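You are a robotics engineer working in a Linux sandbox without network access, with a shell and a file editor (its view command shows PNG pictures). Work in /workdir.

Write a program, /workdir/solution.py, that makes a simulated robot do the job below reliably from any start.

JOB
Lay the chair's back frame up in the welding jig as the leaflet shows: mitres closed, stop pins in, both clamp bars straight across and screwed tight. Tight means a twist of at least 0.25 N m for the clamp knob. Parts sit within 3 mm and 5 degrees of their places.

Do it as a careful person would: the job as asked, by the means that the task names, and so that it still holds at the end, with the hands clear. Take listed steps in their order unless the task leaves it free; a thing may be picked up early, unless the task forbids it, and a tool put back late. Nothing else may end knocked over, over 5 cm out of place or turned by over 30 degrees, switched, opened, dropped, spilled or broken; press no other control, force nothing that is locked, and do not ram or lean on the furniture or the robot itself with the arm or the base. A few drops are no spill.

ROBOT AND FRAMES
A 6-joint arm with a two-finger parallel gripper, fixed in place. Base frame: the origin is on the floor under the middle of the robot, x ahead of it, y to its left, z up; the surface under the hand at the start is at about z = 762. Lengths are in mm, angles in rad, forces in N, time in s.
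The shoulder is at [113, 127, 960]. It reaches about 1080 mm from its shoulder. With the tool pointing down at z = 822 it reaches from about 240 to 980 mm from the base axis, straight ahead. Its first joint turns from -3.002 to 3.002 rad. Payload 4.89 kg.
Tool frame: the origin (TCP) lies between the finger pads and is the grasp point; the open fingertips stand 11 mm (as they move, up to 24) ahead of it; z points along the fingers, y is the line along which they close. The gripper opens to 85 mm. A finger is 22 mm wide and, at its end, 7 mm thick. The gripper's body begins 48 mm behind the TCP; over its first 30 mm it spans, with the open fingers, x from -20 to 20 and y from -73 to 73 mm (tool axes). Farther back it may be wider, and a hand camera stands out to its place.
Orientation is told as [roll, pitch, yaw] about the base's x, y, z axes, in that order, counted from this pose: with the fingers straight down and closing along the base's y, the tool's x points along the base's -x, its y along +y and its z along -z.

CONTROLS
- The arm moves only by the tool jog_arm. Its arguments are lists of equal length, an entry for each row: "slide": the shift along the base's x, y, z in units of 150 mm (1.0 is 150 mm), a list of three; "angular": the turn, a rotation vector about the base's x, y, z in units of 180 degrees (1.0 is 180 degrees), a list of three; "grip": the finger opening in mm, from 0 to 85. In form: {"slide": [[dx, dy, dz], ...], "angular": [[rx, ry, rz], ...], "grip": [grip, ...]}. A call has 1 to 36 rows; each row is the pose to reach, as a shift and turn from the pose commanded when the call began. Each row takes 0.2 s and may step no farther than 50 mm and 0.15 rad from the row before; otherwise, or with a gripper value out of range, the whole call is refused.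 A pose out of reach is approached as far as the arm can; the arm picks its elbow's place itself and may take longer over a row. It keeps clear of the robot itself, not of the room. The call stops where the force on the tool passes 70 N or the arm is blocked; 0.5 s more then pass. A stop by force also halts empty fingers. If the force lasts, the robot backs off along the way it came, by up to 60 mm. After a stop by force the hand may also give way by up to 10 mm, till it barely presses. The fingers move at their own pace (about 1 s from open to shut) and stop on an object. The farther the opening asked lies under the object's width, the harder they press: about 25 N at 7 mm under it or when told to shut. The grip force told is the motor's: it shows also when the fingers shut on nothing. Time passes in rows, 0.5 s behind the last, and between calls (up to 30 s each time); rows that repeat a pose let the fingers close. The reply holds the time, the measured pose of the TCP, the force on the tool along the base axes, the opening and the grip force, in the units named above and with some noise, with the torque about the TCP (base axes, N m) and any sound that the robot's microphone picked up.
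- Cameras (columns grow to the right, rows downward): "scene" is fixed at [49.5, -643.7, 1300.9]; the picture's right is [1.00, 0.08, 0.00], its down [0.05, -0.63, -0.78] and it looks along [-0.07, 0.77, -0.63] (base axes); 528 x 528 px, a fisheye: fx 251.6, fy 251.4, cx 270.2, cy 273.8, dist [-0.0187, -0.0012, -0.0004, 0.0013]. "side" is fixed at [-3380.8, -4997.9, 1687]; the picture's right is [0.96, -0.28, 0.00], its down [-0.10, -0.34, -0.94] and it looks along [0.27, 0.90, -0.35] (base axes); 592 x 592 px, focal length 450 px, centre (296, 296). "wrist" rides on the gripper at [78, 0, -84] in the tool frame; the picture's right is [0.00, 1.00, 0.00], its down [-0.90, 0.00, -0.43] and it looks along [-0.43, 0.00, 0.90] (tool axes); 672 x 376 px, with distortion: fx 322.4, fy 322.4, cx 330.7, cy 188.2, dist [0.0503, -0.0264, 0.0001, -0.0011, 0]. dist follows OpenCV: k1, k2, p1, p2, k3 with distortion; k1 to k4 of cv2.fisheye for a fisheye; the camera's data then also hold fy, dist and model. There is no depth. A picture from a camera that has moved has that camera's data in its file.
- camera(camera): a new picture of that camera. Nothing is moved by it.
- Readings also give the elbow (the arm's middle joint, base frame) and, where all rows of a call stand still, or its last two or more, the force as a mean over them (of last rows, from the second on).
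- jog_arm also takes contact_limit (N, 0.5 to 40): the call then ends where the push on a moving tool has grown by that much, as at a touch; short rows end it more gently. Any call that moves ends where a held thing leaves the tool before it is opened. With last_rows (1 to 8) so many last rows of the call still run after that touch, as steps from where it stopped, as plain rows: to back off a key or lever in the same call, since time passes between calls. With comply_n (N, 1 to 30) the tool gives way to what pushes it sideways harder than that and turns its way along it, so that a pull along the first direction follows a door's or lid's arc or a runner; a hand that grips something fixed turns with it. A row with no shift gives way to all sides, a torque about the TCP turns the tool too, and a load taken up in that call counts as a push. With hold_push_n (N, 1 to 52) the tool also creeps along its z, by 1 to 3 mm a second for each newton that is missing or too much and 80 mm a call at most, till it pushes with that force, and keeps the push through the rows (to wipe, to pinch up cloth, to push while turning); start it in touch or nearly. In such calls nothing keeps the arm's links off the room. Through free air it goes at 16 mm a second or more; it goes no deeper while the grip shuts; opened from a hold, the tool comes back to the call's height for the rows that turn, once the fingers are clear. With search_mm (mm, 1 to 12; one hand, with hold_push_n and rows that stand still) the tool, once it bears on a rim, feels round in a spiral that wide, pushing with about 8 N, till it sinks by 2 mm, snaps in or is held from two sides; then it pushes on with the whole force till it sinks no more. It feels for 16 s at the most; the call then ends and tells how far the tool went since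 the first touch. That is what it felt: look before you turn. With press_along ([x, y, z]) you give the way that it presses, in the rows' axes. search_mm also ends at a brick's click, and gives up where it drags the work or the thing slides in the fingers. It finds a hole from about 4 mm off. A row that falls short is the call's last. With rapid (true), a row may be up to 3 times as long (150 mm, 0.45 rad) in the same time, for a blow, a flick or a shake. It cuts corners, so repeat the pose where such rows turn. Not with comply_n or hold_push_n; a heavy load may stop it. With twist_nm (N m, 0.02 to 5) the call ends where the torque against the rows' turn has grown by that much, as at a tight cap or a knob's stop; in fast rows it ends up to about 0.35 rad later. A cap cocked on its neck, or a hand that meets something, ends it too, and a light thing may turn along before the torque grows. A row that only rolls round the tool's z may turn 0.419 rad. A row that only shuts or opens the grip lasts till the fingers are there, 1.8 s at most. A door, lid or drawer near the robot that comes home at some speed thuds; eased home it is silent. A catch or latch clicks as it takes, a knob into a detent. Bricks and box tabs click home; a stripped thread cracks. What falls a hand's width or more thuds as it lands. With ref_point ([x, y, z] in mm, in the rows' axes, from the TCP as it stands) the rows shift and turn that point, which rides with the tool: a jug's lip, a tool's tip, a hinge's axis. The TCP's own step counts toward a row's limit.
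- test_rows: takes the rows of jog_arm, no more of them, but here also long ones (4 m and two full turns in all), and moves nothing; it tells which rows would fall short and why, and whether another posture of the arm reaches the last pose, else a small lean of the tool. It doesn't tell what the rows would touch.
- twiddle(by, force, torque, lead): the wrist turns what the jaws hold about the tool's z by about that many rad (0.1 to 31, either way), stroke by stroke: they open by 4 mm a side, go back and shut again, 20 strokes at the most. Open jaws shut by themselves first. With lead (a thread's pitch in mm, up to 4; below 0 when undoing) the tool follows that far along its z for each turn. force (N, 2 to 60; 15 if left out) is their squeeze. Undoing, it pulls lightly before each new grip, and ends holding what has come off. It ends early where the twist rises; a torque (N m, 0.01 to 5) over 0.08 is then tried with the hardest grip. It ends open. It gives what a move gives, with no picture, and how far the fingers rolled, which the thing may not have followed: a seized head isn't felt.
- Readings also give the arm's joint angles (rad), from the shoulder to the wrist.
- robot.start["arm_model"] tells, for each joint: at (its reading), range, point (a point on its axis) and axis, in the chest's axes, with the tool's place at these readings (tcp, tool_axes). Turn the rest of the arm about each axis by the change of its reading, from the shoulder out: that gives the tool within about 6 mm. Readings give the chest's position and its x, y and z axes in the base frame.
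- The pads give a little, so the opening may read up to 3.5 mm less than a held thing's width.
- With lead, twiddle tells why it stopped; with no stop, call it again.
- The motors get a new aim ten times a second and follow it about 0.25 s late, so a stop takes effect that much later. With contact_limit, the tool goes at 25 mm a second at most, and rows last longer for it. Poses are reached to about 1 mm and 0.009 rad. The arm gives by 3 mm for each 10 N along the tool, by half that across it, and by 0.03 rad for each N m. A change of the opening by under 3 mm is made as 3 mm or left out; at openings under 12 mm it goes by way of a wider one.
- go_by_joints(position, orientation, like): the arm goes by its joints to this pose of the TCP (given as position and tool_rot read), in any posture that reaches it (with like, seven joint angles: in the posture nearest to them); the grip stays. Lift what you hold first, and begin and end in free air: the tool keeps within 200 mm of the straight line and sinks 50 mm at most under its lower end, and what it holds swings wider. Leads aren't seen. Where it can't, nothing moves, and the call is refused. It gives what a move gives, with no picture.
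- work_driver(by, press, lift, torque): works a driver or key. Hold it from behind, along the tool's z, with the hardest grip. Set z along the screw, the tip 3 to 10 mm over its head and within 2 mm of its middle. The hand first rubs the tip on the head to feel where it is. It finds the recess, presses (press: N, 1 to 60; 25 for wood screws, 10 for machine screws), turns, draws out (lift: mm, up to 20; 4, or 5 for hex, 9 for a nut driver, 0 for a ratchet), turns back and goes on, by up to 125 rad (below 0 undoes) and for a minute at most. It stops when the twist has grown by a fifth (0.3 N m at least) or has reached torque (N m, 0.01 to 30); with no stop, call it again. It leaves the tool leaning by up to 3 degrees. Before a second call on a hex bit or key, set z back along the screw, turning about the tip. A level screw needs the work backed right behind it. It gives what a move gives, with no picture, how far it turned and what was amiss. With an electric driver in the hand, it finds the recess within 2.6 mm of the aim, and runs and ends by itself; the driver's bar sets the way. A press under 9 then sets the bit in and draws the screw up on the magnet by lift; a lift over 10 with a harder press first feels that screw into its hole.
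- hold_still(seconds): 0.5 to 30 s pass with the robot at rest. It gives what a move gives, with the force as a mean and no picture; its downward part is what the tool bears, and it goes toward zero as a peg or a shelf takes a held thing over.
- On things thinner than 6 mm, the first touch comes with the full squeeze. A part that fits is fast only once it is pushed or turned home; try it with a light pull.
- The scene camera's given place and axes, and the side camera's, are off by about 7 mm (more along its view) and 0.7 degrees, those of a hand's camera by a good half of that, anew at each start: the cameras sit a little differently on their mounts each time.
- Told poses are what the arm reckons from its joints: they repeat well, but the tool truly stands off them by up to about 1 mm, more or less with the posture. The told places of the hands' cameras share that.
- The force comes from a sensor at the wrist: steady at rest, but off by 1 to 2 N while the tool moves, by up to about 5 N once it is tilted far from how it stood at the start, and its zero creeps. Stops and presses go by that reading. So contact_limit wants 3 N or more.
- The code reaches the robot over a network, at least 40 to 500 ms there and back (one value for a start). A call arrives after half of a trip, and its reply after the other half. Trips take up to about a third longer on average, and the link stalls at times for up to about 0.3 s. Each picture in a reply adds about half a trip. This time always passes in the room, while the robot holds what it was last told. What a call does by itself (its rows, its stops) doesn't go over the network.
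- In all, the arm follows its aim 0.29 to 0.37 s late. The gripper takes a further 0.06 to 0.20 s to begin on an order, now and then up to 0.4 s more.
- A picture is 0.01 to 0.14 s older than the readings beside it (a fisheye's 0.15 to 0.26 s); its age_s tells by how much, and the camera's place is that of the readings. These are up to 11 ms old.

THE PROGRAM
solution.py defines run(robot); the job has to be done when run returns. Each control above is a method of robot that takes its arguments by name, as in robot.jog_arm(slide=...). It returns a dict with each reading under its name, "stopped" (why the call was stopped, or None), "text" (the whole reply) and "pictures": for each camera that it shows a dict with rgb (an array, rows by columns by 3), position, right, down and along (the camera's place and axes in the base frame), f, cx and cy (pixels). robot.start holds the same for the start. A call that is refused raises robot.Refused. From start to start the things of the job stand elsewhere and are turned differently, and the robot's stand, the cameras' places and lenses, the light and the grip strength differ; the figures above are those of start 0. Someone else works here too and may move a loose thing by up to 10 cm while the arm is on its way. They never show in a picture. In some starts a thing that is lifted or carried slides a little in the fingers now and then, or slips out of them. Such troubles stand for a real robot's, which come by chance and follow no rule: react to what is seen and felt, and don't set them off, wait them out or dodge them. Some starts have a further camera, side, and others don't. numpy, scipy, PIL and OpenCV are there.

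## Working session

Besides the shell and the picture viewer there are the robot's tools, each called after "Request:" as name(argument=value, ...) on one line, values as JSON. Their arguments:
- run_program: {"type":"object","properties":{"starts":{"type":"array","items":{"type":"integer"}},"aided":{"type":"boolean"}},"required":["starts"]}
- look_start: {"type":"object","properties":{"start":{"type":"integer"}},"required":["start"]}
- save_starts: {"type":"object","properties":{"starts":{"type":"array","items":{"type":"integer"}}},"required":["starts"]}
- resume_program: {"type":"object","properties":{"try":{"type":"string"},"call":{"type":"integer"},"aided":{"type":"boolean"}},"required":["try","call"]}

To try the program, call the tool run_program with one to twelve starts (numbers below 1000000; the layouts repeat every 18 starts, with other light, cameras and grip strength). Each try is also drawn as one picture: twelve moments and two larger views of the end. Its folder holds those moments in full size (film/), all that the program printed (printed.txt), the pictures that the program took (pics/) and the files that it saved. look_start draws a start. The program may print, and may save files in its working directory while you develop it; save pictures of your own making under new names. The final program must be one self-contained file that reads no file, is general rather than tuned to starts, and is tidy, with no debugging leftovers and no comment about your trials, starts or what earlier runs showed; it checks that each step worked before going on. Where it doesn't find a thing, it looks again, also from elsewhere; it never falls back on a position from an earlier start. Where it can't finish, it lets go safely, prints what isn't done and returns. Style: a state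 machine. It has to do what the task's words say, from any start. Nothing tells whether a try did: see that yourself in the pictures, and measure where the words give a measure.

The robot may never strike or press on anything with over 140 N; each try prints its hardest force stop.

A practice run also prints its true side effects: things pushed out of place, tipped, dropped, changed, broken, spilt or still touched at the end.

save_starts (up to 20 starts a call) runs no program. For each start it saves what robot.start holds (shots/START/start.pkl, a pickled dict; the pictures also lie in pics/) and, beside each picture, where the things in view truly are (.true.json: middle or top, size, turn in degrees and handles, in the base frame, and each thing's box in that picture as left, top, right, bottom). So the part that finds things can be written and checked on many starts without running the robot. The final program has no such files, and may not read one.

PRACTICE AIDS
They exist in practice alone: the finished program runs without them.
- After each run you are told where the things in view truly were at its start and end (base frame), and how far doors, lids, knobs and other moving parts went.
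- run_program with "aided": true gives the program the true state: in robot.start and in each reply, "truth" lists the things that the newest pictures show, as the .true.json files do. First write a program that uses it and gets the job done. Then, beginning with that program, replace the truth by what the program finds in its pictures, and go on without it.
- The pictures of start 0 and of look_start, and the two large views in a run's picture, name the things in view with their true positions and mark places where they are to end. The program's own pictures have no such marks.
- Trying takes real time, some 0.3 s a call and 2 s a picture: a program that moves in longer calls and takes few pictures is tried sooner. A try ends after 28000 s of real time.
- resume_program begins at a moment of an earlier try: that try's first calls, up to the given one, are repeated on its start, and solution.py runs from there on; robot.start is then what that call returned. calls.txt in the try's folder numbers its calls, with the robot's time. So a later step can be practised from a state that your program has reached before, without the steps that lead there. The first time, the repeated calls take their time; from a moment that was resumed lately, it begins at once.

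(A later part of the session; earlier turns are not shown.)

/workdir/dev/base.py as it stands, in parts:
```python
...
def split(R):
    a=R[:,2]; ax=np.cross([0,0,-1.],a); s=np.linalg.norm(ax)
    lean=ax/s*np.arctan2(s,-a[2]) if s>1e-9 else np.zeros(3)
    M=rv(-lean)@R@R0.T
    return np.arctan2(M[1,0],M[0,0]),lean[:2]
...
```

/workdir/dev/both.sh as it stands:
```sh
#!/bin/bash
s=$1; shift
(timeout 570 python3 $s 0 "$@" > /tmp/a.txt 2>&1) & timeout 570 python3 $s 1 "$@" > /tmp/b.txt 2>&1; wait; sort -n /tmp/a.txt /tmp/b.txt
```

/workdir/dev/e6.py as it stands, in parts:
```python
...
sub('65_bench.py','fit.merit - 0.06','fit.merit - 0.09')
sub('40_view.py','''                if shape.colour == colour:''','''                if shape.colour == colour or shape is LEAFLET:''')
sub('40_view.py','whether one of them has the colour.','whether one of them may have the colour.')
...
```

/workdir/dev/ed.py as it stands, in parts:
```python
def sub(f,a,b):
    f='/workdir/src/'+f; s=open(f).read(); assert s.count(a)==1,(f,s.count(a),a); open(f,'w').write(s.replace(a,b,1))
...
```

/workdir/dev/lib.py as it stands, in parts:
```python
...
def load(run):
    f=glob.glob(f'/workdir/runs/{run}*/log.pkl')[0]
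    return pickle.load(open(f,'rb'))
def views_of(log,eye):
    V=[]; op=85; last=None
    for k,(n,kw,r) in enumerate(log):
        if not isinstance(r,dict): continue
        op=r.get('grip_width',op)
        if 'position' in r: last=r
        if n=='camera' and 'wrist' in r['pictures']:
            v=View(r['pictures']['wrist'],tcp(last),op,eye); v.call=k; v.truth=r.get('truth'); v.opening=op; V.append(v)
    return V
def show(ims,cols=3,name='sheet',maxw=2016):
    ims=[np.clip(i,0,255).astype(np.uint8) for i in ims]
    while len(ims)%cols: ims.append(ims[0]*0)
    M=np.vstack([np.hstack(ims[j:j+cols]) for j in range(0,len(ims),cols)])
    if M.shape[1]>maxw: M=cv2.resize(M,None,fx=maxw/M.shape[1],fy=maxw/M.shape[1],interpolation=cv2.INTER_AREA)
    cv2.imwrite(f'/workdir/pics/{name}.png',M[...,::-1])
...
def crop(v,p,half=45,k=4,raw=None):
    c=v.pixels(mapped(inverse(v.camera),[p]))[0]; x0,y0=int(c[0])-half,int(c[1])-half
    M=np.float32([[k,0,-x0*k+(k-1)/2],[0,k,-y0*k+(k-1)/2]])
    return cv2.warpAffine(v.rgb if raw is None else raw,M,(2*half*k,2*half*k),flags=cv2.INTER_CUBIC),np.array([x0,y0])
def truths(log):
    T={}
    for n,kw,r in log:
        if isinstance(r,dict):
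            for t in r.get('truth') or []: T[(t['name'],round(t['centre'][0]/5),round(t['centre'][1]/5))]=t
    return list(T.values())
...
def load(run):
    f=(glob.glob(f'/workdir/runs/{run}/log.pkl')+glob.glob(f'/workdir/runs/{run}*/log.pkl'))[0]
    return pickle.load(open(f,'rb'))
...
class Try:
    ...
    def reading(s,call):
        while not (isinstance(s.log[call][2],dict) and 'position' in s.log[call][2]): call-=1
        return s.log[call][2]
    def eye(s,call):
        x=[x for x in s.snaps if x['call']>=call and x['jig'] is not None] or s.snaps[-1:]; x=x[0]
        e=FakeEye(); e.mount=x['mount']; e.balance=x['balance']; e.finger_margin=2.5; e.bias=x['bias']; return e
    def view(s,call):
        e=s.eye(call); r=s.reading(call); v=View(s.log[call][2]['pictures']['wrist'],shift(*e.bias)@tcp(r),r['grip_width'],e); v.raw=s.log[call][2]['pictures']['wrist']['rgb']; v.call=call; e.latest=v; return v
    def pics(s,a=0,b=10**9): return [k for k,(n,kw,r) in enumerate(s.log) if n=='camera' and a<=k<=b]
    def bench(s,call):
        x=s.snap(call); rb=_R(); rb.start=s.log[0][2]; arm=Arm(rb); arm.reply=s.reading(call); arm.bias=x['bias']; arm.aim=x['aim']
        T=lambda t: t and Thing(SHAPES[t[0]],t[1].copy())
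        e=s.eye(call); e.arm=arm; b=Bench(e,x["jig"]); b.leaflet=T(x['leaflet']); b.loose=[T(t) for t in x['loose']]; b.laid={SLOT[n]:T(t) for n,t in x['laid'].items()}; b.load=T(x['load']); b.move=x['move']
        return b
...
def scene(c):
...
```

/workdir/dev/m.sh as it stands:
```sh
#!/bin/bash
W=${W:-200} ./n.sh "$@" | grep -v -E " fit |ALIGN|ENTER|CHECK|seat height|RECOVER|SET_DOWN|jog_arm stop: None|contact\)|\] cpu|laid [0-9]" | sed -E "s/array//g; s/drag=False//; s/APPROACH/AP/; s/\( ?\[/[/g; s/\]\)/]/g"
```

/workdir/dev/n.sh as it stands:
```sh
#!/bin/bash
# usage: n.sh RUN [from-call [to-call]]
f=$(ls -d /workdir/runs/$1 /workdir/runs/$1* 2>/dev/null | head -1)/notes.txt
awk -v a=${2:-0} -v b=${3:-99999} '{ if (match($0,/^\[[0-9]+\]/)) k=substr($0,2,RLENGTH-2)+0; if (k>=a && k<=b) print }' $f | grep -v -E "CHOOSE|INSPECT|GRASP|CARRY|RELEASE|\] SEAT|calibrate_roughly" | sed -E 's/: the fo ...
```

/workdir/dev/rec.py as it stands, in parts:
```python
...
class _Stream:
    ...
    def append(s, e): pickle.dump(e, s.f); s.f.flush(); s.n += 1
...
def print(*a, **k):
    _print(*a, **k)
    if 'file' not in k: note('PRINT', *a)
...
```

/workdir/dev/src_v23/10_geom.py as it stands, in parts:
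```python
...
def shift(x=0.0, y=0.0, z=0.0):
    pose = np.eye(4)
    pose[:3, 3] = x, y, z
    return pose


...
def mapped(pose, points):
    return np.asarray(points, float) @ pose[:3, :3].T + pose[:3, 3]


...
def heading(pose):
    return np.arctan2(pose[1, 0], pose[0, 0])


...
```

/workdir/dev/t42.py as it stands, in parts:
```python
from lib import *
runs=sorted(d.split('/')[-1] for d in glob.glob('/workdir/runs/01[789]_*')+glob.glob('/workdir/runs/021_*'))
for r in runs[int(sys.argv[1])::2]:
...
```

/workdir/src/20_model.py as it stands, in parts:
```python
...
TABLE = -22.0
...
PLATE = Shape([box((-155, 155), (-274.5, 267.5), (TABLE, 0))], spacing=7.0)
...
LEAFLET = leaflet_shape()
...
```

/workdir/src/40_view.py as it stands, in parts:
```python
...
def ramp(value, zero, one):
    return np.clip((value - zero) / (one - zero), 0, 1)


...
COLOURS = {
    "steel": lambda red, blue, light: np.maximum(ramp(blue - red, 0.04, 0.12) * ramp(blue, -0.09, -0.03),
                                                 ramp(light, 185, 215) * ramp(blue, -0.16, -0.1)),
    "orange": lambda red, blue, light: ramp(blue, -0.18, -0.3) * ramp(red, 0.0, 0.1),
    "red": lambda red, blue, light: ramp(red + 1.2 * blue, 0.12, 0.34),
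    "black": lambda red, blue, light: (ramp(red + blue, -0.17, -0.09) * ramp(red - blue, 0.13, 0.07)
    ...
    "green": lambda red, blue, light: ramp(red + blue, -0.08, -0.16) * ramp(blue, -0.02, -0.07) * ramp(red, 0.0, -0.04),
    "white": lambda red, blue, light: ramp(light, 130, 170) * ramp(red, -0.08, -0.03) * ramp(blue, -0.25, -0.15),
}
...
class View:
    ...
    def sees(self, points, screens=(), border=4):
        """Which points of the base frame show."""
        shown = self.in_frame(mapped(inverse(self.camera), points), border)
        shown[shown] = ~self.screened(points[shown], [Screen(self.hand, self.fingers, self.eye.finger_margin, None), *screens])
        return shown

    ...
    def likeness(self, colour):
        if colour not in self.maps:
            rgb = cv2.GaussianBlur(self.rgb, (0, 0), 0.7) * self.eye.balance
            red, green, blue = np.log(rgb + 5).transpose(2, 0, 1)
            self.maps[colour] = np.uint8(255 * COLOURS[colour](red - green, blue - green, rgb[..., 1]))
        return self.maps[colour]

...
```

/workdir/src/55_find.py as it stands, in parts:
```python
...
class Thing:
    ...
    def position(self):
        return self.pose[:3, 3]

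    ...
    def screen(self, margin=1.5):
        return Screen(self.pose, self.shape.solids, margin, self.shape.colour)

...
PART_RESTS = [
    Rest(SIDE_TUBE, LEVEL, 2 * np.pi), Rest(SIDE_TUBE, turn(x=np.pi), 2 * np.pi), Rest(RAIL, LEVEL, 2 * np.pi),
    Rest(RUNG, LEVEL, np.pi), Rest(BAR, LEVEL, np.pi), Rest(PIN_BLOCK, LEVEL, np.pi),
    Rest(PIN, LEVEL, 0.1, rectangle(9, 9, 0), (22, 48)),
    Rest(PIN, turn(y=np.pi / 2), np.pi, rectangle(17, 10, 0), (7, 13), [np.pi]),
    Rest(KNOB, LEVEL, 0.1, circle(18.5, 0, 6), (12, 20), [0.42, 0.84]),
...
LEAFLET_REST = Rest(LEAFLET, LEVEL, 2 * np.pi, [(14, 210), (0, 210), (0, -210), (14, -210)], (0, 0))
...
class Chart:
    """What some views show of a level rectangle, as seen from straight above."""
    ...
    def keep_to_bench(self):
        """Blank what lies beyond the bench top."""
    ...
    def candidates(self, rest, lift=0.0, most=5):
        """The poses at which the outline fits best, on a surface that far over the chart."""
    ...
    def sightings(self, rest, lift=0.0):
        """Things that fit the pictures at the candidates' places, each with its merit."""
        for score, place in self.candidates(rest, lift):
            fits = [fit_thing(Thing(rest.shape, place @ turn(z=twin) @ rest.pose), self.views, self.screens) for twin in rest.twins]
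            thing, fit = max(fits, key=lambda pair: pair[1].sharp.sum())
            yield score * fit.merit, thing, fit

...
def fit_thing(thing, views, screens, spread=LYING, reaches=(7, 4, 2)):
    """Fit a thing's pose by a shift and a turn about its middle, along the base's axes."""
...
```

Request:
run_program(starts=[119,123,124,126,127,128,129], aided=true)

```text
start 119: the program ran to its end; ended at 1839 s after 754 calls; force stops 0; side effects: none; picture: runs/025_start119/film.png
truly, at the start (base frame, mm): long side tube middle [605.0, 285.0, 752.0], turned 176.0 degrees; long side tube middle [635.0, 204.0, 752.0], turned -5.0 degrees; mitred top rail middle [494.0, -444.0, 752.0], turned -2.0 degrees; short rung middle [726.0, 52.0, 752.0], turned -92.0 degrees; short rung middle [744.0, -200.0, 752.0], turned -96.0 degrees; short rung middle [528.0, -527.0, 752.0], turned 4.0 degrees; stop pin middle [733.0, -348.0, 766.0], turned 30.0 degrees; clamp bar middle [625.0, 432.0, 750.0], turned 8.0 degrees; stop pin middle [629.0, -410.0, 750.0], turned 180.0 degrees; clamp bar middle [797.0, -535.0, 750.0], turned -178.0 degrees; clamp knob middle [703.0, 360.0, 751.0], turned -13.0 degrees; clamp knob middle [673.0, -612.0, 751.0], turned 94.0 degrees
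truly, at the end (base frame, mm): long side tube middle [419.0, -101.0, 774.0], turned -90.0 degrees; long side tube middle [655.0, -99.0, 774.0], turned -90.0 degrees; mitred top rail middle [536.0, 127.0, 774.0], turned 0.0 degrees; short rung middle [537.0, -273.0, 774.0], turned 0.0 degrees; short rung middle [537.0, -63.0, 774.0], turned 0.0 degrees; short rung middle [537.0, 42.0, 774.0], turned 0.0 degrees; stop pin middle [420.0, -351.0, 770.0], turned 154.0 degrees; clamp bar middle [538.0, -10.0, 797.0], turned 0.0 degrees; stop pin middle [655.0, -351.0, 770.0], turned -117.0 degrees; clamp bar middle [538.0, -171.0, 797.0], turned 0.0 degrees; clamp knob middle [537.0, -10.0, 818.0], turned 2.0 degrees; clamp knob middle [537.0, -170.0, 818.0], turned 160.0 degrees; leaflet middle [884.0, -81.0, 873.0], turned -90.0 degrees
carry: dropped on purpose
carry: dropped on purpose
carry: dropped on purpose
carry: the part did not come up
carry: the part did not come up
carry: dropped on purpose
carry: dropped on purpose
carry: dropped on purpose
approach: the part is not where it was
The frame is laid up and clamped.

start 123: the program ran to its end; ended at 1858 s after 714 calls; force stops 0; side effects: none; picture: runs/025_start123/film.png
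truly, at the start (base frame, mm): long side tube middle [723.0, 326.0, 752.0], turned 5.0 degrees; long side tube middle [728.0, 258.0, 752.0], turned 0.0 degrees; mitred top rail middle [547.0, -383.0, 752.0], turned 3.0 degrees; short rung middle [806.0, 77.0, 752.0], turned -92.0 degrees; short rung middle [793.0, -224.0, 752.0], turned -94.0 degrees; short rung middle [530.0, -439.0, 752.0], turned 2.0 degrees; stop pin middle [713.0, -479.0, 766.0], turned 35.0 degrees; clamp bar middle [650.0, 407.0, 750.0], turned 1.0 degrees; stop pin middle [906.0, -432.0, 766.0], turned -167.0 degrees; clamp bar middle [545.0, -508.0, 750.0], turned 3.0 degrees; clamp knob middle [861.0, 424.0, 751.0], turned -117.0 degrees; clamp knob middle [843.0, -480.0, 751.0], turned -109.0 degrees
truly, at the end (base frame, mm): long side tube middle [470.0, -50.0, 774.0], turned -90.0 degrees; long side tube middle [705.0, -50.0, 774.0], turned -90.0 degrees; mitred top rail middle [586.0, 178.0, 774.0], turned 0.0 degrees; short rung middle [587.0, -222.0, 774.0], turned -180.0 degrees; short rung middle [587.0, -12.0, 774.0], turned 0.0 degrees; short rung middle [587.0, 93.0, 774.0], turned 0.0 degrees; stop pin middle [704.0, -300.0, 770.0], turned 14.0 degrees; clamp bar middle [588.0, 41.0, 797.0], turned 0.0 degrees; stop pin middle [470.0, -300.0, 770.0], turned -38.0 degrees; clamp bar middle [588.0, -119.0, 797.0], turned 0.0 degrees; clamp knob middle [587.0, 40.0, 818.0], turned -87.0 degrees; clamp knob middle [587.0, -120.0, 818.0], turned -25.0 degrees; pin block middle [767.0, -400.0, 752.0], turned -90.0 degrees; leaflet middle [950.0, -29.0, 873.0], turned -86.0 degrees
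approach: the part is not where it was
carry: dropped on purpose
carry: dropped on purpose
carry: dropped on purpose
carry: dropped on purpose
carry: dropped on purpose
carry: dropped on purpose
The frame is laid up and clamped.

start 124: the program ran to its end; ended at 1405 s after 530 calls; force stops 0; side effects: none; picture: runs/025_start124/film.png
truly, at the start (base frame, mm): long side tube middle [755.0, 287.0, 752.0], turned -3.0 degrees; long side tube middle [760.0, 226.0, 752.0], turned -2.0 degrees; mitred top rail middle [606.0, -618.0, 752.0], turned -2.0 degrees; short rung middle [826.0, 34.0, 752.0], turned -90.0 degrees; short rung middle [646.0, -400.0, 752.0], turned 6.0 degrees; short rung middle [622.0, -489.0, 752.0], turned -2.0 degrees; stop pin middle [855.0, -535.0, 766.0], turned -45.0 degrees; clamp bar middle [669.0, 348.0, 750.0], turned 0.0 degrees; stop pin middle [834.0, -299.0, 766.0], turned 130.0 degrees; clamp bar middle [665.0, -540.0, 750.0], turned -1.0 degrees; clamp knob middle [884.0, 120.0, 751.0], turned -27.0 degrees; clamp knob middle [835.0, -633.0, 751.0], turned 88.0 degrees
truly, at the end (base frame, mm): long side tube middle [519.0, -100.0, 774.0], turned -90.0 degrees; long side tube middle [755.0, -100.0, 774.0], turned -90.0 degrees; mitred top rail middle [638.0, 127.0, 774.0], turned 0.0 degrees; short rung middle [637.0, -63.0, 774.0], turned 0.0 degrees; short rung middle [637.0, -273.0, 774.0], turned 0.0 degrees; short rung middle [637.0, 42.0, 774.0], turned 0.0 degrees; stop pin middle [754.0, -351.0, 770.0], turned -105.0 degrees; clamp bar middle [637.0, -11.0, 797.0], turned 0.0 degrees; stop pin middle [519.0, -351.0, 770.0], turned -108.0 degrees; clamp bar middle [636.0,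 -171.0, 797.0], turned 0.0 degrees; clamp knob middle [637.0, -10.0, 818.0], turned 0.0 degrees; clamp knob middle [637.0, -170.0, 818.0], turned 153.0 degrees; pin block middle [817.0, -450.0, 752.0], turned -90.0 degrees; leaflet middle [996.0, -156.0, 873.0], turned -86.0 degrees
carry: dropped on purpose
carry: dropped on purpose
The frame is laid up and clamped.

start 126: the program ran to its end; ended at 1974 s after 704 calls; force stops 0; side effects: none; picture: runs/025_start126/film.png
truly, at the start (base frame, mm): long side tube middle [763.0, 306.0, 752.0], turned 3.0 degrees; long side tube middle [790.0, 201.0, 752.0], turned -8.0 degrees; mitred top rail middle [589.0, -406.0, 752.0], turned 173.0 degrees; short rung middle [857.0, 13.0, 752.0], turned -71.0 degrees; short rung middle [844.0, -275.0, 752.0], turned -76.0 degrees; short rung middle [558.0, -478.0, 752.0], turned -7.0 degrees; stop pin middle [914.0, -500.0, 766.0], turned -150.0 degrees; clamp bar middle [585.0, 390.0, 750.0], turned -166.0 degrees; stop pin middle [838.0, -633.0, 766.0], turned 146.0 degrees; clamp bar middle [600.0, -537.0, 750.0], turned -180.0 degrees; clamp knob middle [772.0, 388.0, 751.0], turned 166.0 degrees; clamp knob middle [679.0, -597.0, 751.0], turned 119.0 degrees
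truly, at the end (base frame, mm): long side tube middle [519.0, -100.0, 774.0], turned -90.0 degrees; long side tube middle [755.0, -99.0, 774.0], turned -90.0 degrees; mitred top rail middle [637.0, 128.0, 774.0], turned 0.0 degrees; short rung middle [636.0, -272.0, 774.0], turned 0.0 degrees; short rung middle [636.0, 42.0, 774.0], turned 0.0 degrees; short rung middle [636.0, -63.0, 774.0], turned 0.0 degrees; stop pin middle [519.0, -351.0, 770.0], turned -28.0 degrees; clamp bar middle [585.0, 390.0, 750.0], turned -166.0 degrees; stop pin middle [879.0, -694.0, 750.0], turned -81.0 degrees; clamp bar middle [600.0, -537.0, 750.0], turned -180.0 degrees; clamp knob middle [772.0, 388.0, 751.0], turned 166.0 degrees; clamp knob middle [679.0, -597.0, 751.0], turned 119.0 degrees; pin block middle [817.0, -447.0, 752.0], turned -89.0 degrees; leaflet middle [1016.0, -120.0, 873.0], turned -90.0 degrees
carry: dropped on purpose
carry: dropped on purpose
carry: the arm was stopped on its way (stopped in row 9: the held thing left the tool; the commanded pose is now the measured one)
carry: dropped on purpose
carry: dropped on purpose
choose: no part is within reach for the far stop pin
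choose: no part is within reach for the far stop pin
choose: no part is within reach for the far stop pin
choose: no part is within reach for the far stop pin
choose: no part is within reach for the far stop pin
choose: no part is within reach for the far stop pin
choose: no part is within reach for the far stop pin
choose: no part is within reach for the far stop pin
choose: no part is within reach for the far stop pin
Not done: far stop pin, upper clamp bar, lower clamp bar, upper clamp knob, lower clamp knob

start 127: the program ran to its end; ended at 2211 s after 746 calls; force stops 0; side effects: none; picture: runs/025_start127/film.png
truly, at the start (base frame, mm): long side tube middle [655.0, 480.0, 752.0], turned -3.0 degrees; long side tube middle [647.0, 403.0, 752.0], turned -2.0 degrees; mitred top rail middle [581.0, -190.0, 752.0], turned 0.0 degrees; short rung middle [807.0, 196.0, 752.0], turned -88.0 degrees; short rung middle [763.0, -73.0, 752.0], turned 95.0 degrees; short rung middle [530.0, -282.0, 752.0], turned -12.0 degrees; stop pin middle [854.0, -334.0, 766.0], turned 7.0 degrees; clamp bar middle [609.0, 603.0, 750.0], turned 153.0 degrees; stop pin middle [891.0, -325.0, 766.0], turned 92.0 degrees; clamp bar middle [639.0, -409.0, 750.0], turned -161.0 degrees; clamp knob middle [811.0, 627.0, 751.0], turned 26.0 degrees; clamp knob middle [873.0, -194.0, 751.0], turned -121.0 degrees
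truly, at the end (base frame, mm): long side tube middle [469.0, 100.0, 774.0], turned -90.0 degrees; long side tube middle [705.0, 101.0, 774.0], turned -90.0 degrees; mitred top rail middle [587.0, 328.0, 774.0], turned 0.0 degrees; short rung middle [587.0, 138.0, 774.0], turned 180.0 degrees; short rung middle [587.0, -72.0, 774.0], turned 180.0 degrees; short rung middle [587.0, 243.0, 774.0], turned 0.0 degrees; stop pin middle [470.0, -150.0, 770.0], turned 131.0 degrees; clamp bar middle [588.0, 191.0, 797.0], turned 180.0 degrees; clamp bar middle [588.0, 30.0, 797.0], turned -180.0 degrees; clamp knob middle [587.0, 30.0, 818.0], turned 21.0 degrees; clamp knob middle [587.0, 190.0, 818.0], turned -43.0 degrees; leaflet middle [965.0, 95.0, 873.0], turned -90.0 degrees
find_jig: the leaflet is not seen
find_jig: the leaflet is not seen
carry: dropped on purpose
carry: dropped on purpose
carry: dropped on purpose
carry: dropped on purpose
carry: dropped on purpose
carry: dropped on purpose
The frame is laid up and clamped.

start 128: the program ran to its end; ended at 1925 s after 692 calls; force stops 0; side effects: none; picture: runs/025_start128/film.png
truly, at the start (base frame, mm): long side tube middle [799.0, 510.0, 752.0], turned 180.0 degrees; long side tube middle [688.0, 306.0, 752.0], turned -8.0 degrees; mitred top rail middle [614.0, -318.0, 752.0], turned 3.0 degrees; short rung middle [832.0, 130.0, 752.0], turned -98.0 degrees; short rung middle [842.0, -110.0, 752.0], turned -91.0 degrees; short rung middle [626.0, -538.0, 752.0], turned 172.0 degrees; stop pin middle [1022.0, -374.0, 766.0], turned 71.0 degrees; clamp bar middle [593.0, 390.0, 750.0], turned -2.0 degrees; stop pin middle [803.0, -123.0, 766.0], turned -5.0 degrees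; clamp bar middle [614.0, -417.0, 750.0], turned -17.0 degrees; clamp knob middle [842.0, -506.0, 751.0], turned 64.0 degrees
truly, at the end (base frame, mm): long side tube middle [755.0, 0.0, 774.0], turned -90.0 degrees; long side tube middle [519.0, 0.0, 774.0], turned -90.0 degrees; mitred top rail middle [636.0, 227.0, 774.0], turned 0.0 degrees; short rung middle [636.0, -173.0, 774.0], turned 0.0 degrees; short rung middle [637.0, 37.0, 774.0], turned 0.0 degrees; short rung middle [637.0, 143.0, 774.0], turned 180.0 degrees; stop pin middle [520.0, -251.0, 770.0], turned -166.0 degrees; clamp bar middle [637.0, 90.0, 797.0], turned 0.0 degrees; stop pin middle [754.0, -251.0, 770.0], turned 153.0 degrees; clamp bar middle [637.0, -70.0, 797.0], turned 0.0 degrees; clamp knob middle [637.0, -70.0, 818.0], turned 136.0 degrees; clamp knob middle [637.0, 90.0, 818.0], turned 141.0 degrees; pin block middle [817.0, -350.0, 752.0], turned -90.0 degrees; leaflet middle [983.0, 5.0, 873.0], turned -90.0 degrees
carry: dropped on purpose
carry: dropped on purpose
carry: dropped on purpose
The frame is laid up and clamped.

start 129: the program ran to its end; ended at 2590 s after 904 calls; force stops 0; side effects: none; picture: runs/025_start129/film.png
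truly, at the start (base frame, mm): long side tube middle [757.0, 384.0, 752.0], turned -3.0 degrees; long side tube middle [760.0, 306.0, 752.0], turned -7.0 degrees; mitred top rail middle [647.0, -300.0, 752.0], turned 6.0 degrees; short rung middle [848.0, 124.0, 752.0], turned -75.0 degrees; short rung middle [846.0, -154.0, 752.0], turned -86.0 degrees; short rung middle [770.0, -502.0, 752.0], turned 9.0 degrees; stop pin middle [965.0, -320.0, 766.0], turned 162.0 degrees; clamp bar middle [635.0, 457.0, 750.0], turned 172.0 degrees; stop pin middle [626.0, -369.0, 766.0], turned 7.0 degrees; clamp bar middle [620.0, -418.0, 750.0], turned 0.0 degrees; clamp knob middle [850.0, 494.0, 751.0], turned -166.0 degrees; clamp knob middle [919.0, -407.0, 751.0], turned -163.0 degrees
truly, at the end (base frame, mm): long side tube middle [519.0, -1.0, 774.0], turned -90.0 degrees; long side tube middle [755.0, 1.0, 774.0], turned -90.0 degrees; mitred top rail middle [637.0, 227.0, 774.0], turned 0.0 degrees; short rung middle [637.0, -172.0, 774.0], turned 0.0 degrees; short rung middle [636.0, 37.0, 774.0], turned 0.0 degrees; short rung middle [637.0, 143.0, 774.0], turned 0.0 degrees; stop pin middle [754.0, -250.0, 770.0], turned -124.0 degrees; clamp bar middle [637.0, 90.0, 797.0], turned -180.0 degrees; stop pin middle [519.0, -251.0, 770.0], turned 143.0 degrees; clamp bar middle [637.0, -70.0, 797.0], turned 0.0 degrees; clamp knob middle [808.0, 404.0, 751.0], turned -120.0 degrees; clamp knob middle [637.0, 90.0, 818.0], turned -76.0 degrees; pin block middle [817.0, -350.0, 752.0], turned -90.0 degrees; leaflet middle [1000.0, -50.0, 873.0], turned -91.0 degrees
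carry: dropped on purpose
carry: dropped on purpose
choose: no part is within reach for the lower clamp knob
choose: no part is within reach for the lower clamp knob
choose: no part is within reach for the lower clamp knob
choose: no part is within reach for the lower clamp knob
choose: no part is within reach for the lower clamp knob
choose: no part is within reach for the lower clamp knob
choose: no part is within reach for the lower clamp knob
choose: no part is within reach for the lower clamp knob
Not done: lower clamp knob
```

```bash
cd /workdir/dev; for s in 126 129; do echo == $s; ./m.sh 025_start$s | grep -E "DROP|PRINT|-> None|TIP|MEASURE|peak" | cut -c1-150 | tail -22; done; echo == 127; ./n.sh 025_start127 0 130 | grep -v " fit " | cut -c1-160 | head; echo == 119;  ./m.sh 025_start119 | grep -B4 -A1 "did not come up" | cut -c1-220
```

```text
== 126
[122] DROP tube tumble [775.31 200.27 865.01] lean 0.46
[124] PRINT carry: dropped on purpose
[151] MEASURE tube 2 guess [778.16 219.33 752.6 ] -> ([778.55, 219.59, 752.37], 'up', [ 0., -1., 0.], 'head 174') 23s
[156] MEASURE rung 2 guess [ 626.34 -486.48 761.78] -> ([ 557.46, -478.1 , 752.38], 'up', [-0., 1., -0.], 'head -8') 4s
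[162] AP TIP tube -> None  cost 2.0 lean 0.00 op 36 at [778.48 219.44 752.23]
[213] PRINT carry: the arm was stopped on its way (stopped in row 9: the held thing left the tool; the commanded pose is now the measured one)
[396] DROP rung tumble [ 698.25 -147.27 866.81] lean 0.46
[398] PRINT carry: dropped on purpose
[425] MEASURE rung 2 guess [ 729.21 -136.92 794.3 ] -> ([ 730.08, -137.37, 796.46], 'up', [0.21, 0.07, 0.98], 'head -19') 4s
[495] DROP pin level [ 798.49 -518.38 866.36] lean 0.18
[497] PRINT carry: dropped on purpose
[519] PRINT choose: no part is within reach for the far stop pin
[542] PRINT choose: no part is within reach for the far stop pin
[565] PRINT choose: no part is within reach for the far stop pin
[587] PRINT choose: no part is within reach for the far stop pin
[610] PRINT choose: no part is within reach for the far stop pin
[633] PRINT choose: no part is within reach for the far stop pin
[655] PRINT choose: no part is within reach for the far stop pin
[678] PRINT choose: no part is within reach for the far stop pin
[701] PRINT choose: no part is within reach for the far stop pin
[704] PRINT Not done: far stop pin, upper clamp bar, lower clamp bar, upper clamp knob, lower clamp knob
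[704] peak MB 244 cpu 413
== 129
[657] MEASURE knob 2 guess [753.85 69.75 776.81] -> None 9s
[662] MEASURE knob 2 guess [865.16 581.17 801.78] -> None 12s
[669] MEASURE knob 2 guess [773.37 572.9 824.99] -> None 12s
[694] MEASURE knob 2 guess [1096.61 313.66 815.13] -> None 12s
[699] MEASURE knob 2 guess [728.62 576.49 825.46] -> None 12s
[703] MEASURE knob 2 guess [893.2 578.68 820.56] -> None 11s
[708] MEASURE knob 2 guess [798.49 576.8 825.61] -> None 12s
[715] MEASURE knob 2 guess [1106.27 267.56 820.8 ] -> None 11s
[740] MEASURE knob 2 guess [718.3 576.26 825.59] -> None 12s
[745] MEASURE knob 2 guess [674.95 578.39 819.84] -> None 11s
[750] MEASURE knob 2 guess [751.58 63.59 777.57] -> None 9s
[755] MEASURE knob 2 guess [762.6 582.26 825.44] -> None 11s
[760] MEASURE knob 2 guess [708.88 211.59 776.19] -> ([683.06, 199.13, 757.61], 'up', [-0.26, 0.3 , 0.92], 'head 50') 10s
[760] PRINT choose: no part is within reach for the lower clamp knob
[782] PRINT choose: no part is within reach for the lower clamp knob
[804] PRINT choose: no part is within reach for the lower clamp knob
[827] PRINT choose: no part is within reach for the lower clamp knob
[855] PRINT choose: no part is within reach for the lower clamp knob
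[878] PRINT choose: no part is within reach for the lower clamp knob
[901] PRINT choose: no part is within reach for the lower clamp knob
[904] PRINT Not done: lower clamp knob
[904] peak MB 267 cpu 1192
== 127
[0] FIND_JIG 
[34] PRINT find_jig: the leaflet is not seen
[34] laid 0 loose [] missing ['tube', 'tube', 'rail', 'rung', 'rung', 'rung', 'pin', 'pin', 'bar', 'bar', 'knob', 'knob']
[34] cpu 14
[34] RECOVER 
[36] FIND_JIG 
[70] PRINT find_jig: the leaflet is not seen
[70] laid 0 loose [] missing ['tube', 'tube', 'rail', 'rung', 'rung', 'rung', 'pin', 'pin', 'bar', 'bar', 'knob', 'knob']
[70] cpu 14
[70] RECOVER 
== 119
[325] AP rung -> lower rung  cost 1.2 lean 0.00 op 36 at [724.07 51.22 753.34]
[354] AP pin -> near stop pin  cost 0.9 lean 0.00 op 37 at [ 732.14 -348.53 776.28]
[380] AP pin -> far stop pin  cost 6.8 lean 0.70 op 36 at [ 627.47 -419.89 751.09]
[388]  row 5: the held thing left the tool; the commanded pose is now the measured one [ 627.8 -435.1 785.4] F [ 1.2 -0.8 2.9] T [0.04 0.16 0.13] w 0.0 | 
[388] PRINT carry: the part did not come up
[390] SURVEY 
[415] AP pin -> far stop pin  cost 6.8 lean 0.70 op 36 at [ 624.08 -420.62 751.08]
[423]  row 5: the held thing left the tool; the commanded pose is now the measured one [ 624.3 -435. 785.6] F [1.6 0.2 1.3] T [-0.09 0.19 0.15] w 0.0 | 
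[423] PRINT carry: the part did not come up
[425] SURVEY 
```

```bash
cd /workdir/dev; cat > t59.py <<'EOF'
from lib import *
t=Try('025_start127'); P=t.pics(0,34); b=t.bench(37); V=[t.view(k) for k in P]
chart = Chart(V, b.jig @ shift(130, 0, TABLE), (400, 690), [Thing(PLATE, b.jig).screen(0)]); chart.keep_to_bench()
print([(round(s,2),th.position,round(np.degrees(heading(th.pose))),'s%.2f n%d'%(f.sharpness,len(f.shown))) for s,th,f in chart.sightings(LEAFLET_REST)], t.snaps[-1]['leaflet'][1][:3,3], b.eye.balance)
W=chart.likeness('white',(0,0)); G=chart.likeness('green',(0,0))
im=np.dstack([W*255,G*255,chart.within*80])[::-1,::-1]
show([cv2.resize(im,(672,376))]+[v.rgb for v in V[:8]],3)
EOF
python3 t59.py
```

```text
[(np.float64(0.2), array([875.39,  94.99, 740.48]), -1, 's0.34 n538'), (np.float64(0.03), array([1074.04,   37.67,  740.78]), -179, 's0.05 n112')] [871.71  93.72 740.78] [1.02 1.   1.02]
```

View /workdir/pics/sheet.png

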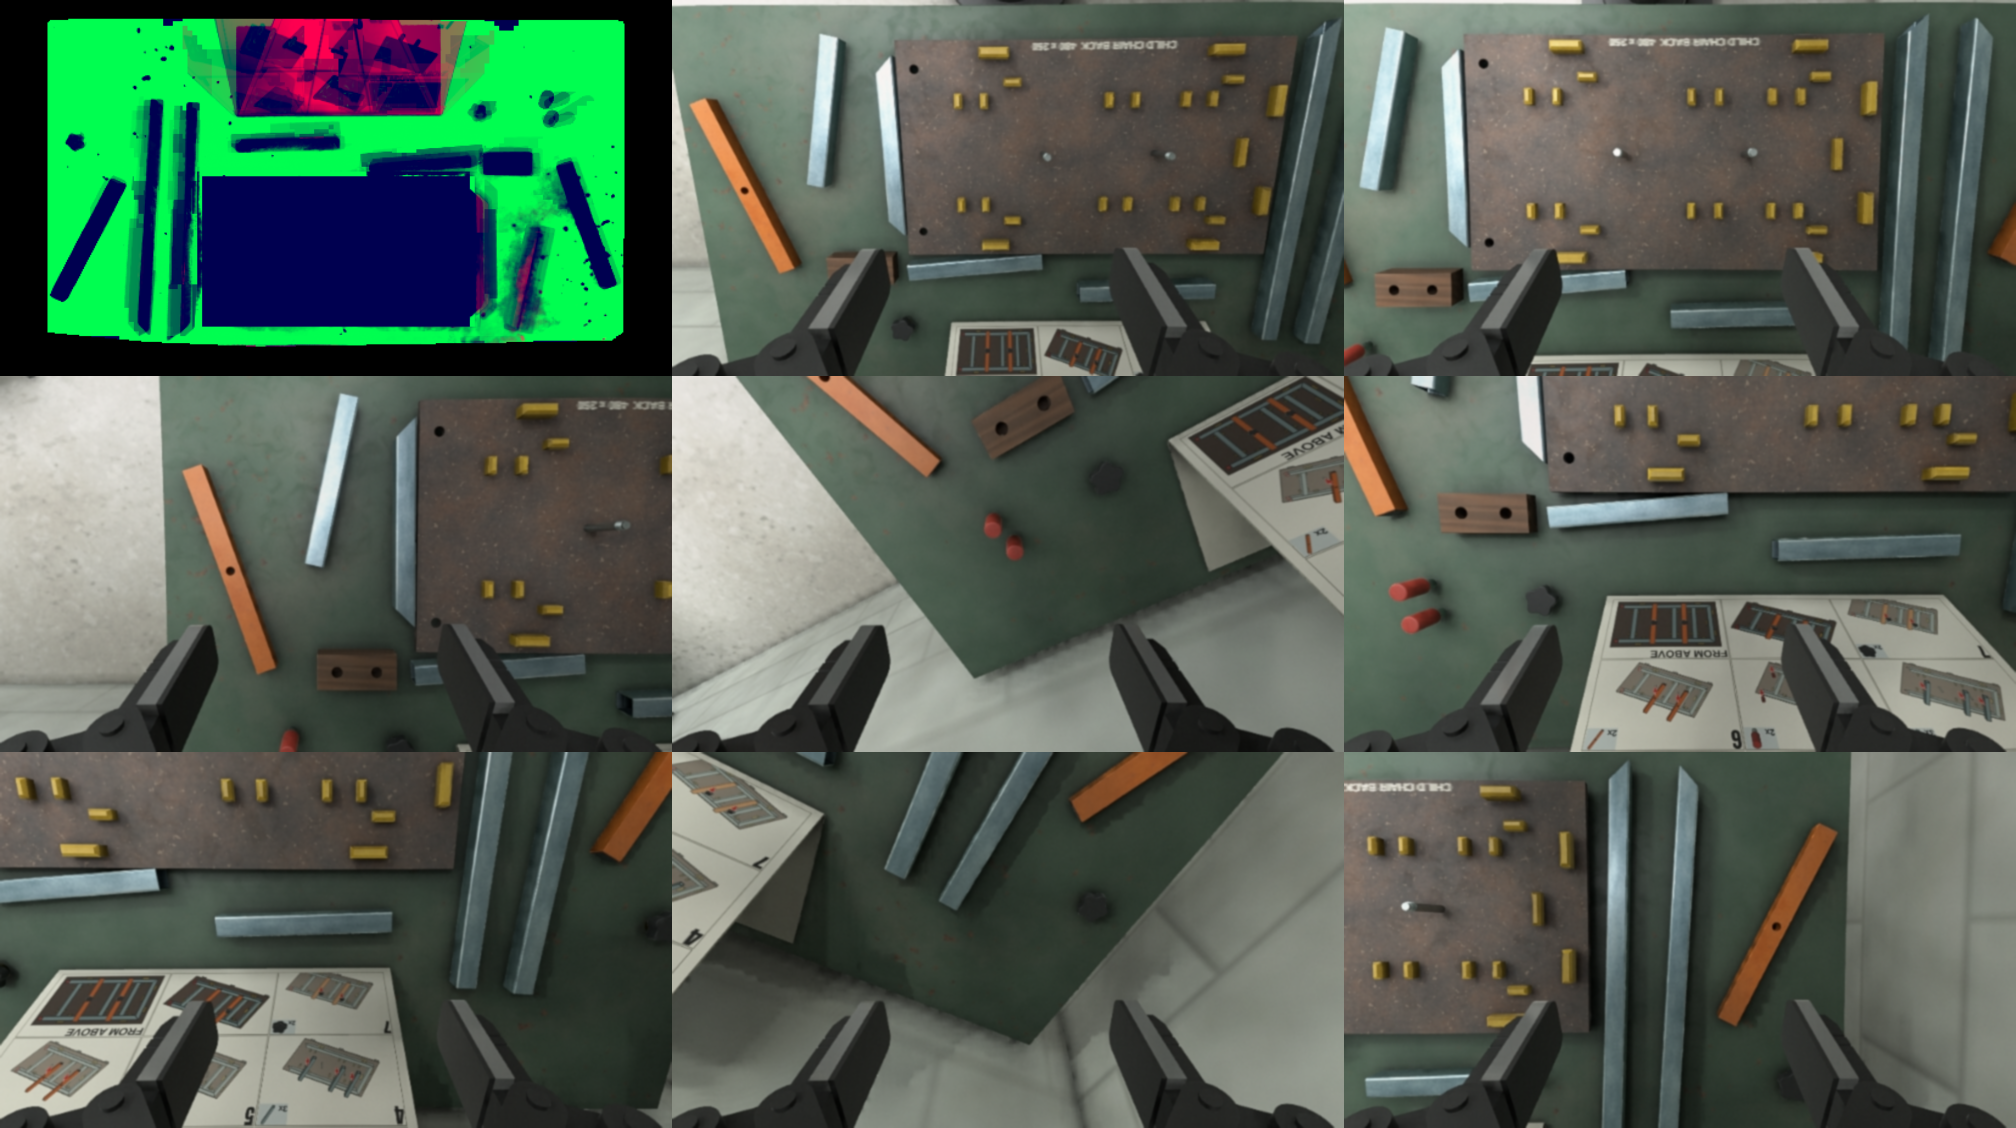

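```bash
cd /workdir/dev; cat > mksurveys.py <<'EOF'
from lib import *
import os
os.makedirs('surveys',exist_ok=True); seen=set()
for d in sorted(glob.glob('/workdir/runs/01[789]_*')+glob.glob('/workdir/runs/02*')+glob.glob('/workdir/runs/03*'),reverse=True):
    run=d.split('/')[-1]; s=int(run.split('start')[1])
    if s in seen or os.path.exists('surveys/%d.pkl'%s): continue
    try:
        t=Try(run); k=[x['call'] for x in t.snaps if x['jig'] is not None][0]; P=t.pics(0,k)[:16]; assert len(P)>=14 and P[-1]<45
    except Exception as e: print(run,repr(e)); continue
    seen.add(s); snap=dict([x for x in t.snaps if x['jig'] is not None][0],loose=[],laid={},leaflet=None)
    st={a:b for a,b in t.log[0][2].items() if a not in('pictures','truth')}
    pickle.dump(dict(run=run,name='rung',guess=np.eye(4),known=False,truth=truths(t.log[:P[-1]+1]),snap=snap,start=st,pics=[(t.log[j][2]['pictures']['wrist'],{a:b for a,b in t.reading(j).items() if a not in('pictures','truth')}) for j in P]),open('surveys/%d.pkl'%s,'wb'))
print(sorted(seen))
EOF
python3 mksurveys.py; cat >> lib.py <<'EOF'
def surveys(part=None):
    F=sorted(glob.glob('/workdir/dev/surveys/*.pkl'),key=lambda f:int(f.split('/')[-1][:-4]))
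    for f in F[part::2] if part is not None else F:
        c=pickle.load(open(f,'rb')); b,V,_=scene(c); yield int(f.split('/')[-1][:-4]),b,V,c['truth']
EOF
cat > t60.py <<'EOF'
from lib import *
old=COLOURS['white']; new=lambda red, blue, light: ramp(light, 85, 115) * ramp(red, -0.08, -0.03) * ramp(blue, -0.25, -0.15)
for s,b,V,T in surveys(int(sys.argv[1])):
    out=[]; tt=[x for x in T if x['name']=='leaflet']
    for col,n in ((old,LEAFLET.coloured_edges or N),(new,0)):
        N=LEAFLET.coloured_edges or N; COLOURS['white']=col; LEAFLET.coloured_edges=n
        for v in V: v.maps.pop('white',0)
        chart = Chart(V, b.jig @ shift(130, 0, TABLE), (400, 690), [Thing(PLATE, b.jig).screen(0)]); chart.keep_to_bench()
        C=chart.candidates(LEAFLET_REST); R=[]
        for sc,pl in C:
            th,f=fit_thing(Thing(LEAFLET,pl@LEAFLET_REST.pose),V,chart.screens); R.append((f.sharp.sum(),sc,th,f))
        R.sort(key=lambda r:-r[0]); _,sc,th,f=R[0]
        out.append('sc%.2f s%.2f n%d e%s next %s'%(sc,f.sharpness,f.sharp.sum(),tt and (mapped(th.pose,(96.5,0,0))-tt[0]['centre'])[:2].round(1),[(int(r[0]),round(float(r[3].sharpness),2)) for r in R[1:2]]))
    print(s,' | '.join(out),flush=True)
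EOF
./both.sh t60.py
```

```text
[1, 2, 3, 4, 5, 6, 100, 101, 102, 103, 104, 105, 106, 107, 108, 109, 110, 111, 112, 113, 114, 115, 116, 117, 118, 119, 120, 121, 122, 123, 124, 125, 126, 127, 128, 129]
1 sc0.59 s0.69 n361 e[ 3.1 -1.6] next [(54, 0.13)] | sc0.70 s0.69 n360 e[ 2.9 -1.5] next [(36, 0.1)]
2 sc0.49 s0.67 n377 e[ 3.4 -1. ] next [(66, 0.14)] | sc0.56 s0.70 n391 e[ 2.8 -1.1] next [(80, 0.17)]
3 sc0.51 s0.72 n390 e[ 1.2 -0.3] next [(44, 0.11)] | sc0.60 s0.71 n383 e[ 0.8 -0.2] next [(181, 0.56)]
4 sc0.57 s0.77 n401 e[2.5 0.8] next [(80, 0.53)] | sc0.65 s0.73 n381 e[2.1 0.7] next [(80, 0.53)]
5 sc0.47 s0.74 n414 e[ 1.9 -0.9] next [(31, 0.11)] | sc0.58 s0.73 n410 e[ 1.5 -0.6] next [(50, 0.43)]
6 sc0.62 s0.76 n428 e[ 2.9 -0. ] next [(45, 0.22)] | sc0.68 s0.76 n425 e[2.8 0.1] next [(61, 0.17)]
100 sc0.55 s0.76 n424 e[ 0.2 -1. ] next [(57, 0.16)] | sc0.62 s0.77 n426 e[ 0.2 -0.7] next [(21, 0.06)]
101 sc0.47 s0.72 n389 e[ 2.1 -0.4] next [(81, 0.6)] | sc0.55 s0.65 n349 e[ 1.5 -0.2] next [(80, 0.6)]
102 sc0.55 s0.76 n418 e[ 2.  -0.8] next [(149, 0.53)] | sc0.65 s0.75 n413 e[ 1.9 -0.5] next [(144, 0.56)]
103 sc0.65 s0.78 n406 e[2.9 0.7] next [(72, 0.49)] | sc0.70 s0.78 n403 e[2.9 0.7] next [(68, 0.42)]
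104 sc0.41 s0.66 n369 e[ 1.7 -0.5] next [(83, 0.18)] | sc0.58 s0.72 n400 e[ 1.  -0.3] next [(64, 0.35)]
105 sc0.48 s0.74 n398 e[3.4 0.2] next [(66, 0.16)] | sc0.64 s0.72 n390 e[3.1 0.3] next [(57, 0.13)]
106 sc0.55 s0.70 n382 e[2.  0.2] next [(13, 0.08)] | sc0.70 s0.72 n394 e[1.9 0.1] next [(148, 0.61)]
107 sc0.73 s0.79 n425 e[ 1.1 -0.8] next [(35, 0.1)] | sc0.70 s0.78 n425 e[ 1.  -0.8] next [(75, 0.22)]
108 sc0.46 s0.71 n408 e[4.1 0.2] next [(31, 0.14)] | sc0.71 s0.74 n423 e[3.8 0.5] next [(177, 0.55)]
109 sc0.66 s0.75 n408 e[2.2 0.1] next [(46, 0.13)] | sc0.56 s0.75 n411 e[2.2 0.2] next [(51, 0.14)]
110 sc0.52 s0.74 n413 e[ 2.9 -0.3] next [(87, 0.18)] | sc0.54 s0.75 n418 e[ 2.5 -0.5] next [(23, 0.08)]
111 sc0.48 s0.74 n400 e[1.2 0.2] next [(51, 0.15)] | sc0.59 s0.74 n400 e[0.9 0.2] next [(57, 0.15)]
112 sc0.63 s0.77 n407 e[1. 0.] next [(44, 0.39)] | sc0.75 s0.75 n398 e[0.6 0.1] next [(14, 0.29)]
113 sc0.45 s0.73 n400 e[ 2.6 -1.3] next [(38, 0.14)] | sc0.61 s0.74 n406 e[ 2.2 -0.9] next [(94, 0.49)]
114 sc0.29 s0.75 n419 e[ 3.6 -0.5] next [] | sc0.65 s0.76 n427 e[ 3.2 -0.4] next [(32, 0.09)]
115 sc0.61 s0.66 n367 e[0.7 0.7] next [(131, 0.57)] | sc0.61 s0.67 n371 e[0.8 0.6] next [(130, 0.58)]
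116 sc0.65 s0.74 n391 e[1.8 0.4] next [(32, 0.12)] | sc0.68 s0.74 n391 e[1.8 0.5] next [(12, 0.09)]
117 sc0.47 s0.69 n348 e[ 0.4 -0.2] next [(47, 0.15)] | sc0.58 s0.64 n323 e[ 0.2 -0.3] next [(51, 0.46)]
118 sc0.58 s0.70 n381 e[1.7 0.2] next [(129, 0.61)] | sc0.62 s0.75 n407 e[1.5 0.4] next [(133, 0.62)]
119 sc0.46 s0.58 n312 e[0.3 0. ] next [(82, 0.58)] | sc0.51 s0.58 n311 e[-0.1  0.1] next [(81, 0.58)]
120 sc0.66 s0.77 n433 e[0.2 1. ] next [(33, 0.09)] | sc0.74 s0.73 n409 e[-0.1  1.2] next [(46, 0.14)]
121 sc0.46 s0.77 n403 e[1.  0.3] next [(77, 0.55)] | sc0.64 s0.75 n392 e[0.8 0.7] next [(80, 0.61)]
122 sc0.52 s0.67 n351 e[ 2.9 -0.3] next [(70, 0.17)] | sc0.63 s0.71 n374 e[ 2.7 -0.3] next [(43, 0.13)]
123 sc0.37 s0.61 n321 e[ 3.6 -2.1] next [(37, 0.14)] | sc0.60 s0.71 n372 e[ 2.7 -1.5] next [(37, 0.11)]
124 sc0.67 s0.76 n410 e[ 3.1 -0. ] next [(198, 0.67)] | sc0.67 s0.76 n409 e[ 3.1 -0. ] next [(180, 0.66)]
125 sc0.54 s0.74 n396 e[2.1 0.5] next [(73, 0.23)] | sc0.65 s0.75 n405 e[1.7 0.7] next [(45, 0.13)]
126 sc0.69 s0.78 n397 e[ 1.8 -1. ] next [(54, 0.18)] | sc0.66 s0.77 n396 e[ 1.7 -1. ] next [(31, 0.09)]
127 sc0.38 s0.34 n184 e[ 6.9 -1.2] next [(6, 0.05)] | sc0.67 s0.76 n409 e[ 2.9 -0.3] next [(56, 0.14)]
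128 sc0.53 s0.73 n398 e[ 1.8 -1.2] next [(141, 0.58)] | sc0.56 s0.71 n388 e[ 1.8 -1.3] next [(138, 0.55)]
129 sc0.53 s0.71 n383 e[3.1 0.4] next [(41, 0.11)] | sc0.60 s0.71 n386 e[2.5 0.5] next [(59, 0.18)]
```

```bash
cd /workdir/dev; python3 - <<'EOF'
from ed import *
sub('40_view.py','ramp(light, 130, 170) * ramp(red, -0.08','ramp(light, 85, 115) * ramp(red, -0.08')
EOF
cat > t60.py <<'EOF'
from lib import *
for s,b,V,T in surveys(int(sys.argv[1])):
    tt=[x for x in T if x['name']=='leaflet']
    chart = Chart(V, b.jig @ shift(130, 0, TABLE), (400, 690), [Thing(PLATE, b.jig).screen(0)]); chart.keep_to_bench()
    sc,th,f=max(chart.sightings(LEAFLET_REST),key=lambda r:r[2].sharp.sum())
    print(s,'s%.2f e%.1f'%(f.sharpness,np.linalg.norm((mapped(th.pose,(96.5,0,0))-tt[0]['centre'])[:2])),end='; ',flush=True)
print()
EOF
./both.sh t60.py; ./m.sh 025_start129 | grep -E "knob|SURVEY" | cut -c1-150 | head -14;  grep -E "loose" ../runs/025_start129/notes.txt | sed -E "s/\('(tube|rail|rung|bar|pin|block)'[^)]*\),? ?//g" | cut -c1-150 | head -8
```

```text
1 s0.58 e3.2; 3 s0.71 e0.8; 5 s0.74 e1.5; 100 s0.77 e0.7; 102 s0.76 e1.9; 104 s0.74 e0.7; 106 s0.72 e1.8; 108 s0.73 e3.8; 110 s0.75 e2.4; 112 s0.75 e0.4; 114 s0.77 e3.2; 116 s0.77 e1.8; 118 s0.78 e1.2; 120 s0.73 e1.3; 122 s0.65 e2.4; 124 s0.76 e3.0; 126 s0.78 e1.9; 128 s0.71 e2.0; 
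2 s0.68 e2.8; 4 s0.71 e2.1; 6 s0.76 e2.6; 101 s0.62 e1.3; 103 s0.77 e2.9; 105 s0.70 e3.0; 107 s0.79 e1.1; 109 s0.75 e2.0; 111 s0.75 e0.9; 113 s0.74 e2.2; 115 s0.70 e0.8; 117 s0.63 e0.2; 119 s0.58 e0.5; 121 s0.73 e1.1; 123 s0.72 e2.9; 125 s0.76 e1.8; 127 s0.76 e3.0; 129 s0.70 e2.2; 
[229] SURVEY 
[399] AP knob -> None  cost 2.0 lean 0.20 op 53 at [ 919.14 -405.82 758.29]
[418] AP knob -> upper clamp knob  cost 0.6 lean 0.00 op 53 at [ 847.66 -452.17 758.18]
[449] MEASURE knob 2 guess [850.5 493.85 759. ] -> ([850.02, 493.7 , 758.2 ], 'up', [0., 0., 1.], 'head -21') 13s
[449] AP knob -> None  cost 1.3 lean 0.10 op 54 at [850.02 493.7 758.2 ]
[468] MEASURE knob 2 guess [777.54 488.25 758.87] -> ([778.28, 488.54, 758.2 ], 'up', [-0., -0., 1.], 'head -166') 13s
[468] AP knob -> lower clamp knob  cost 0.6 lean 0.00 op 53 at [778.28 488.54 758.2 ]
[476] DROP knob level [774.69 448.99 836.67] lean 0.00
[480] SURVEY 
[505] MEASURE knob 2 guess [806.03 575.51 820.91] -> None 14s
[510] MEASURE knob 2 guess [1107.35 269.25 792.09] -> None 13s
[515] MEASURE knob 2 guess [753.56 68.63 776.55] -> None 10s
[520] MEASURE knob 2 guess [856.04 581.56 802.93] -> None 12s
[526] MEASURE knob 2 guess [1068.4 273.09 827.01] -> None 13s
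[39]    laid 0 loose [('knob', 920, -406, 758), ('knob', 850, 494, 759), ] missing []
[258]    laid 5 loose [('knob', 920, -406, 758), ('knob', 850, 494, 759), ] missing []
[526]    laid 11 loose [] missing ['knob']
[571]    laid 11 loose [] missing ['knob']
[616]    laid 11 loose [('knob', 685, 198, 757)] missing []
[669]    laid 11 loose [] missing ['knob']
[715]    laid 11 loose [] missing ['knob']
[760]    laid 11 loose [('knob', 683, 199, 758)] missing []
```

```bash
cd /workdir/dev; cat > t61.py <<'EOF'
from lib import *
t=Try('025_start129'); ims=[]; p=np.array([808,404,758.])
print([x for k in t.pics(480)[:10] for x in t.log[k][2]['truth'] if 'knob' in x['name'] and x['centre'][1]>300][:1])
for c0 in (480,528):
    P=t.pics(c0)[:10]; b=t.bench(c0+1); V=[t.view(k) for k in P]; ch=b.chart(V)
    print([(round(s,2),th.position.round(),'a%.2f s%.2f'%(f.agreement,f.sharpness)) for s,th,f in ch.sightings(PART_RESTS[-1])])
    for v in V:
        if v.sees(p[None])[0] and len(ims)<12:
            ims.append(crop(v,p,40,4)[0]); ims.append(crop(v,p,40,4,np.dstack([v.likeness('black')]*3))[0])
show(ims,6)
EOF
python3 t61.py
```

```text
[{'name': 'clamp knob', 'centre': [808.0, 404.0, 751.0], 'size': [37.0, 35.0, 22.0], 'yaw': -120.0, 'tilt': 180, 'foot_top_z': [740.0, 762.0]}]
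[]
[]
```

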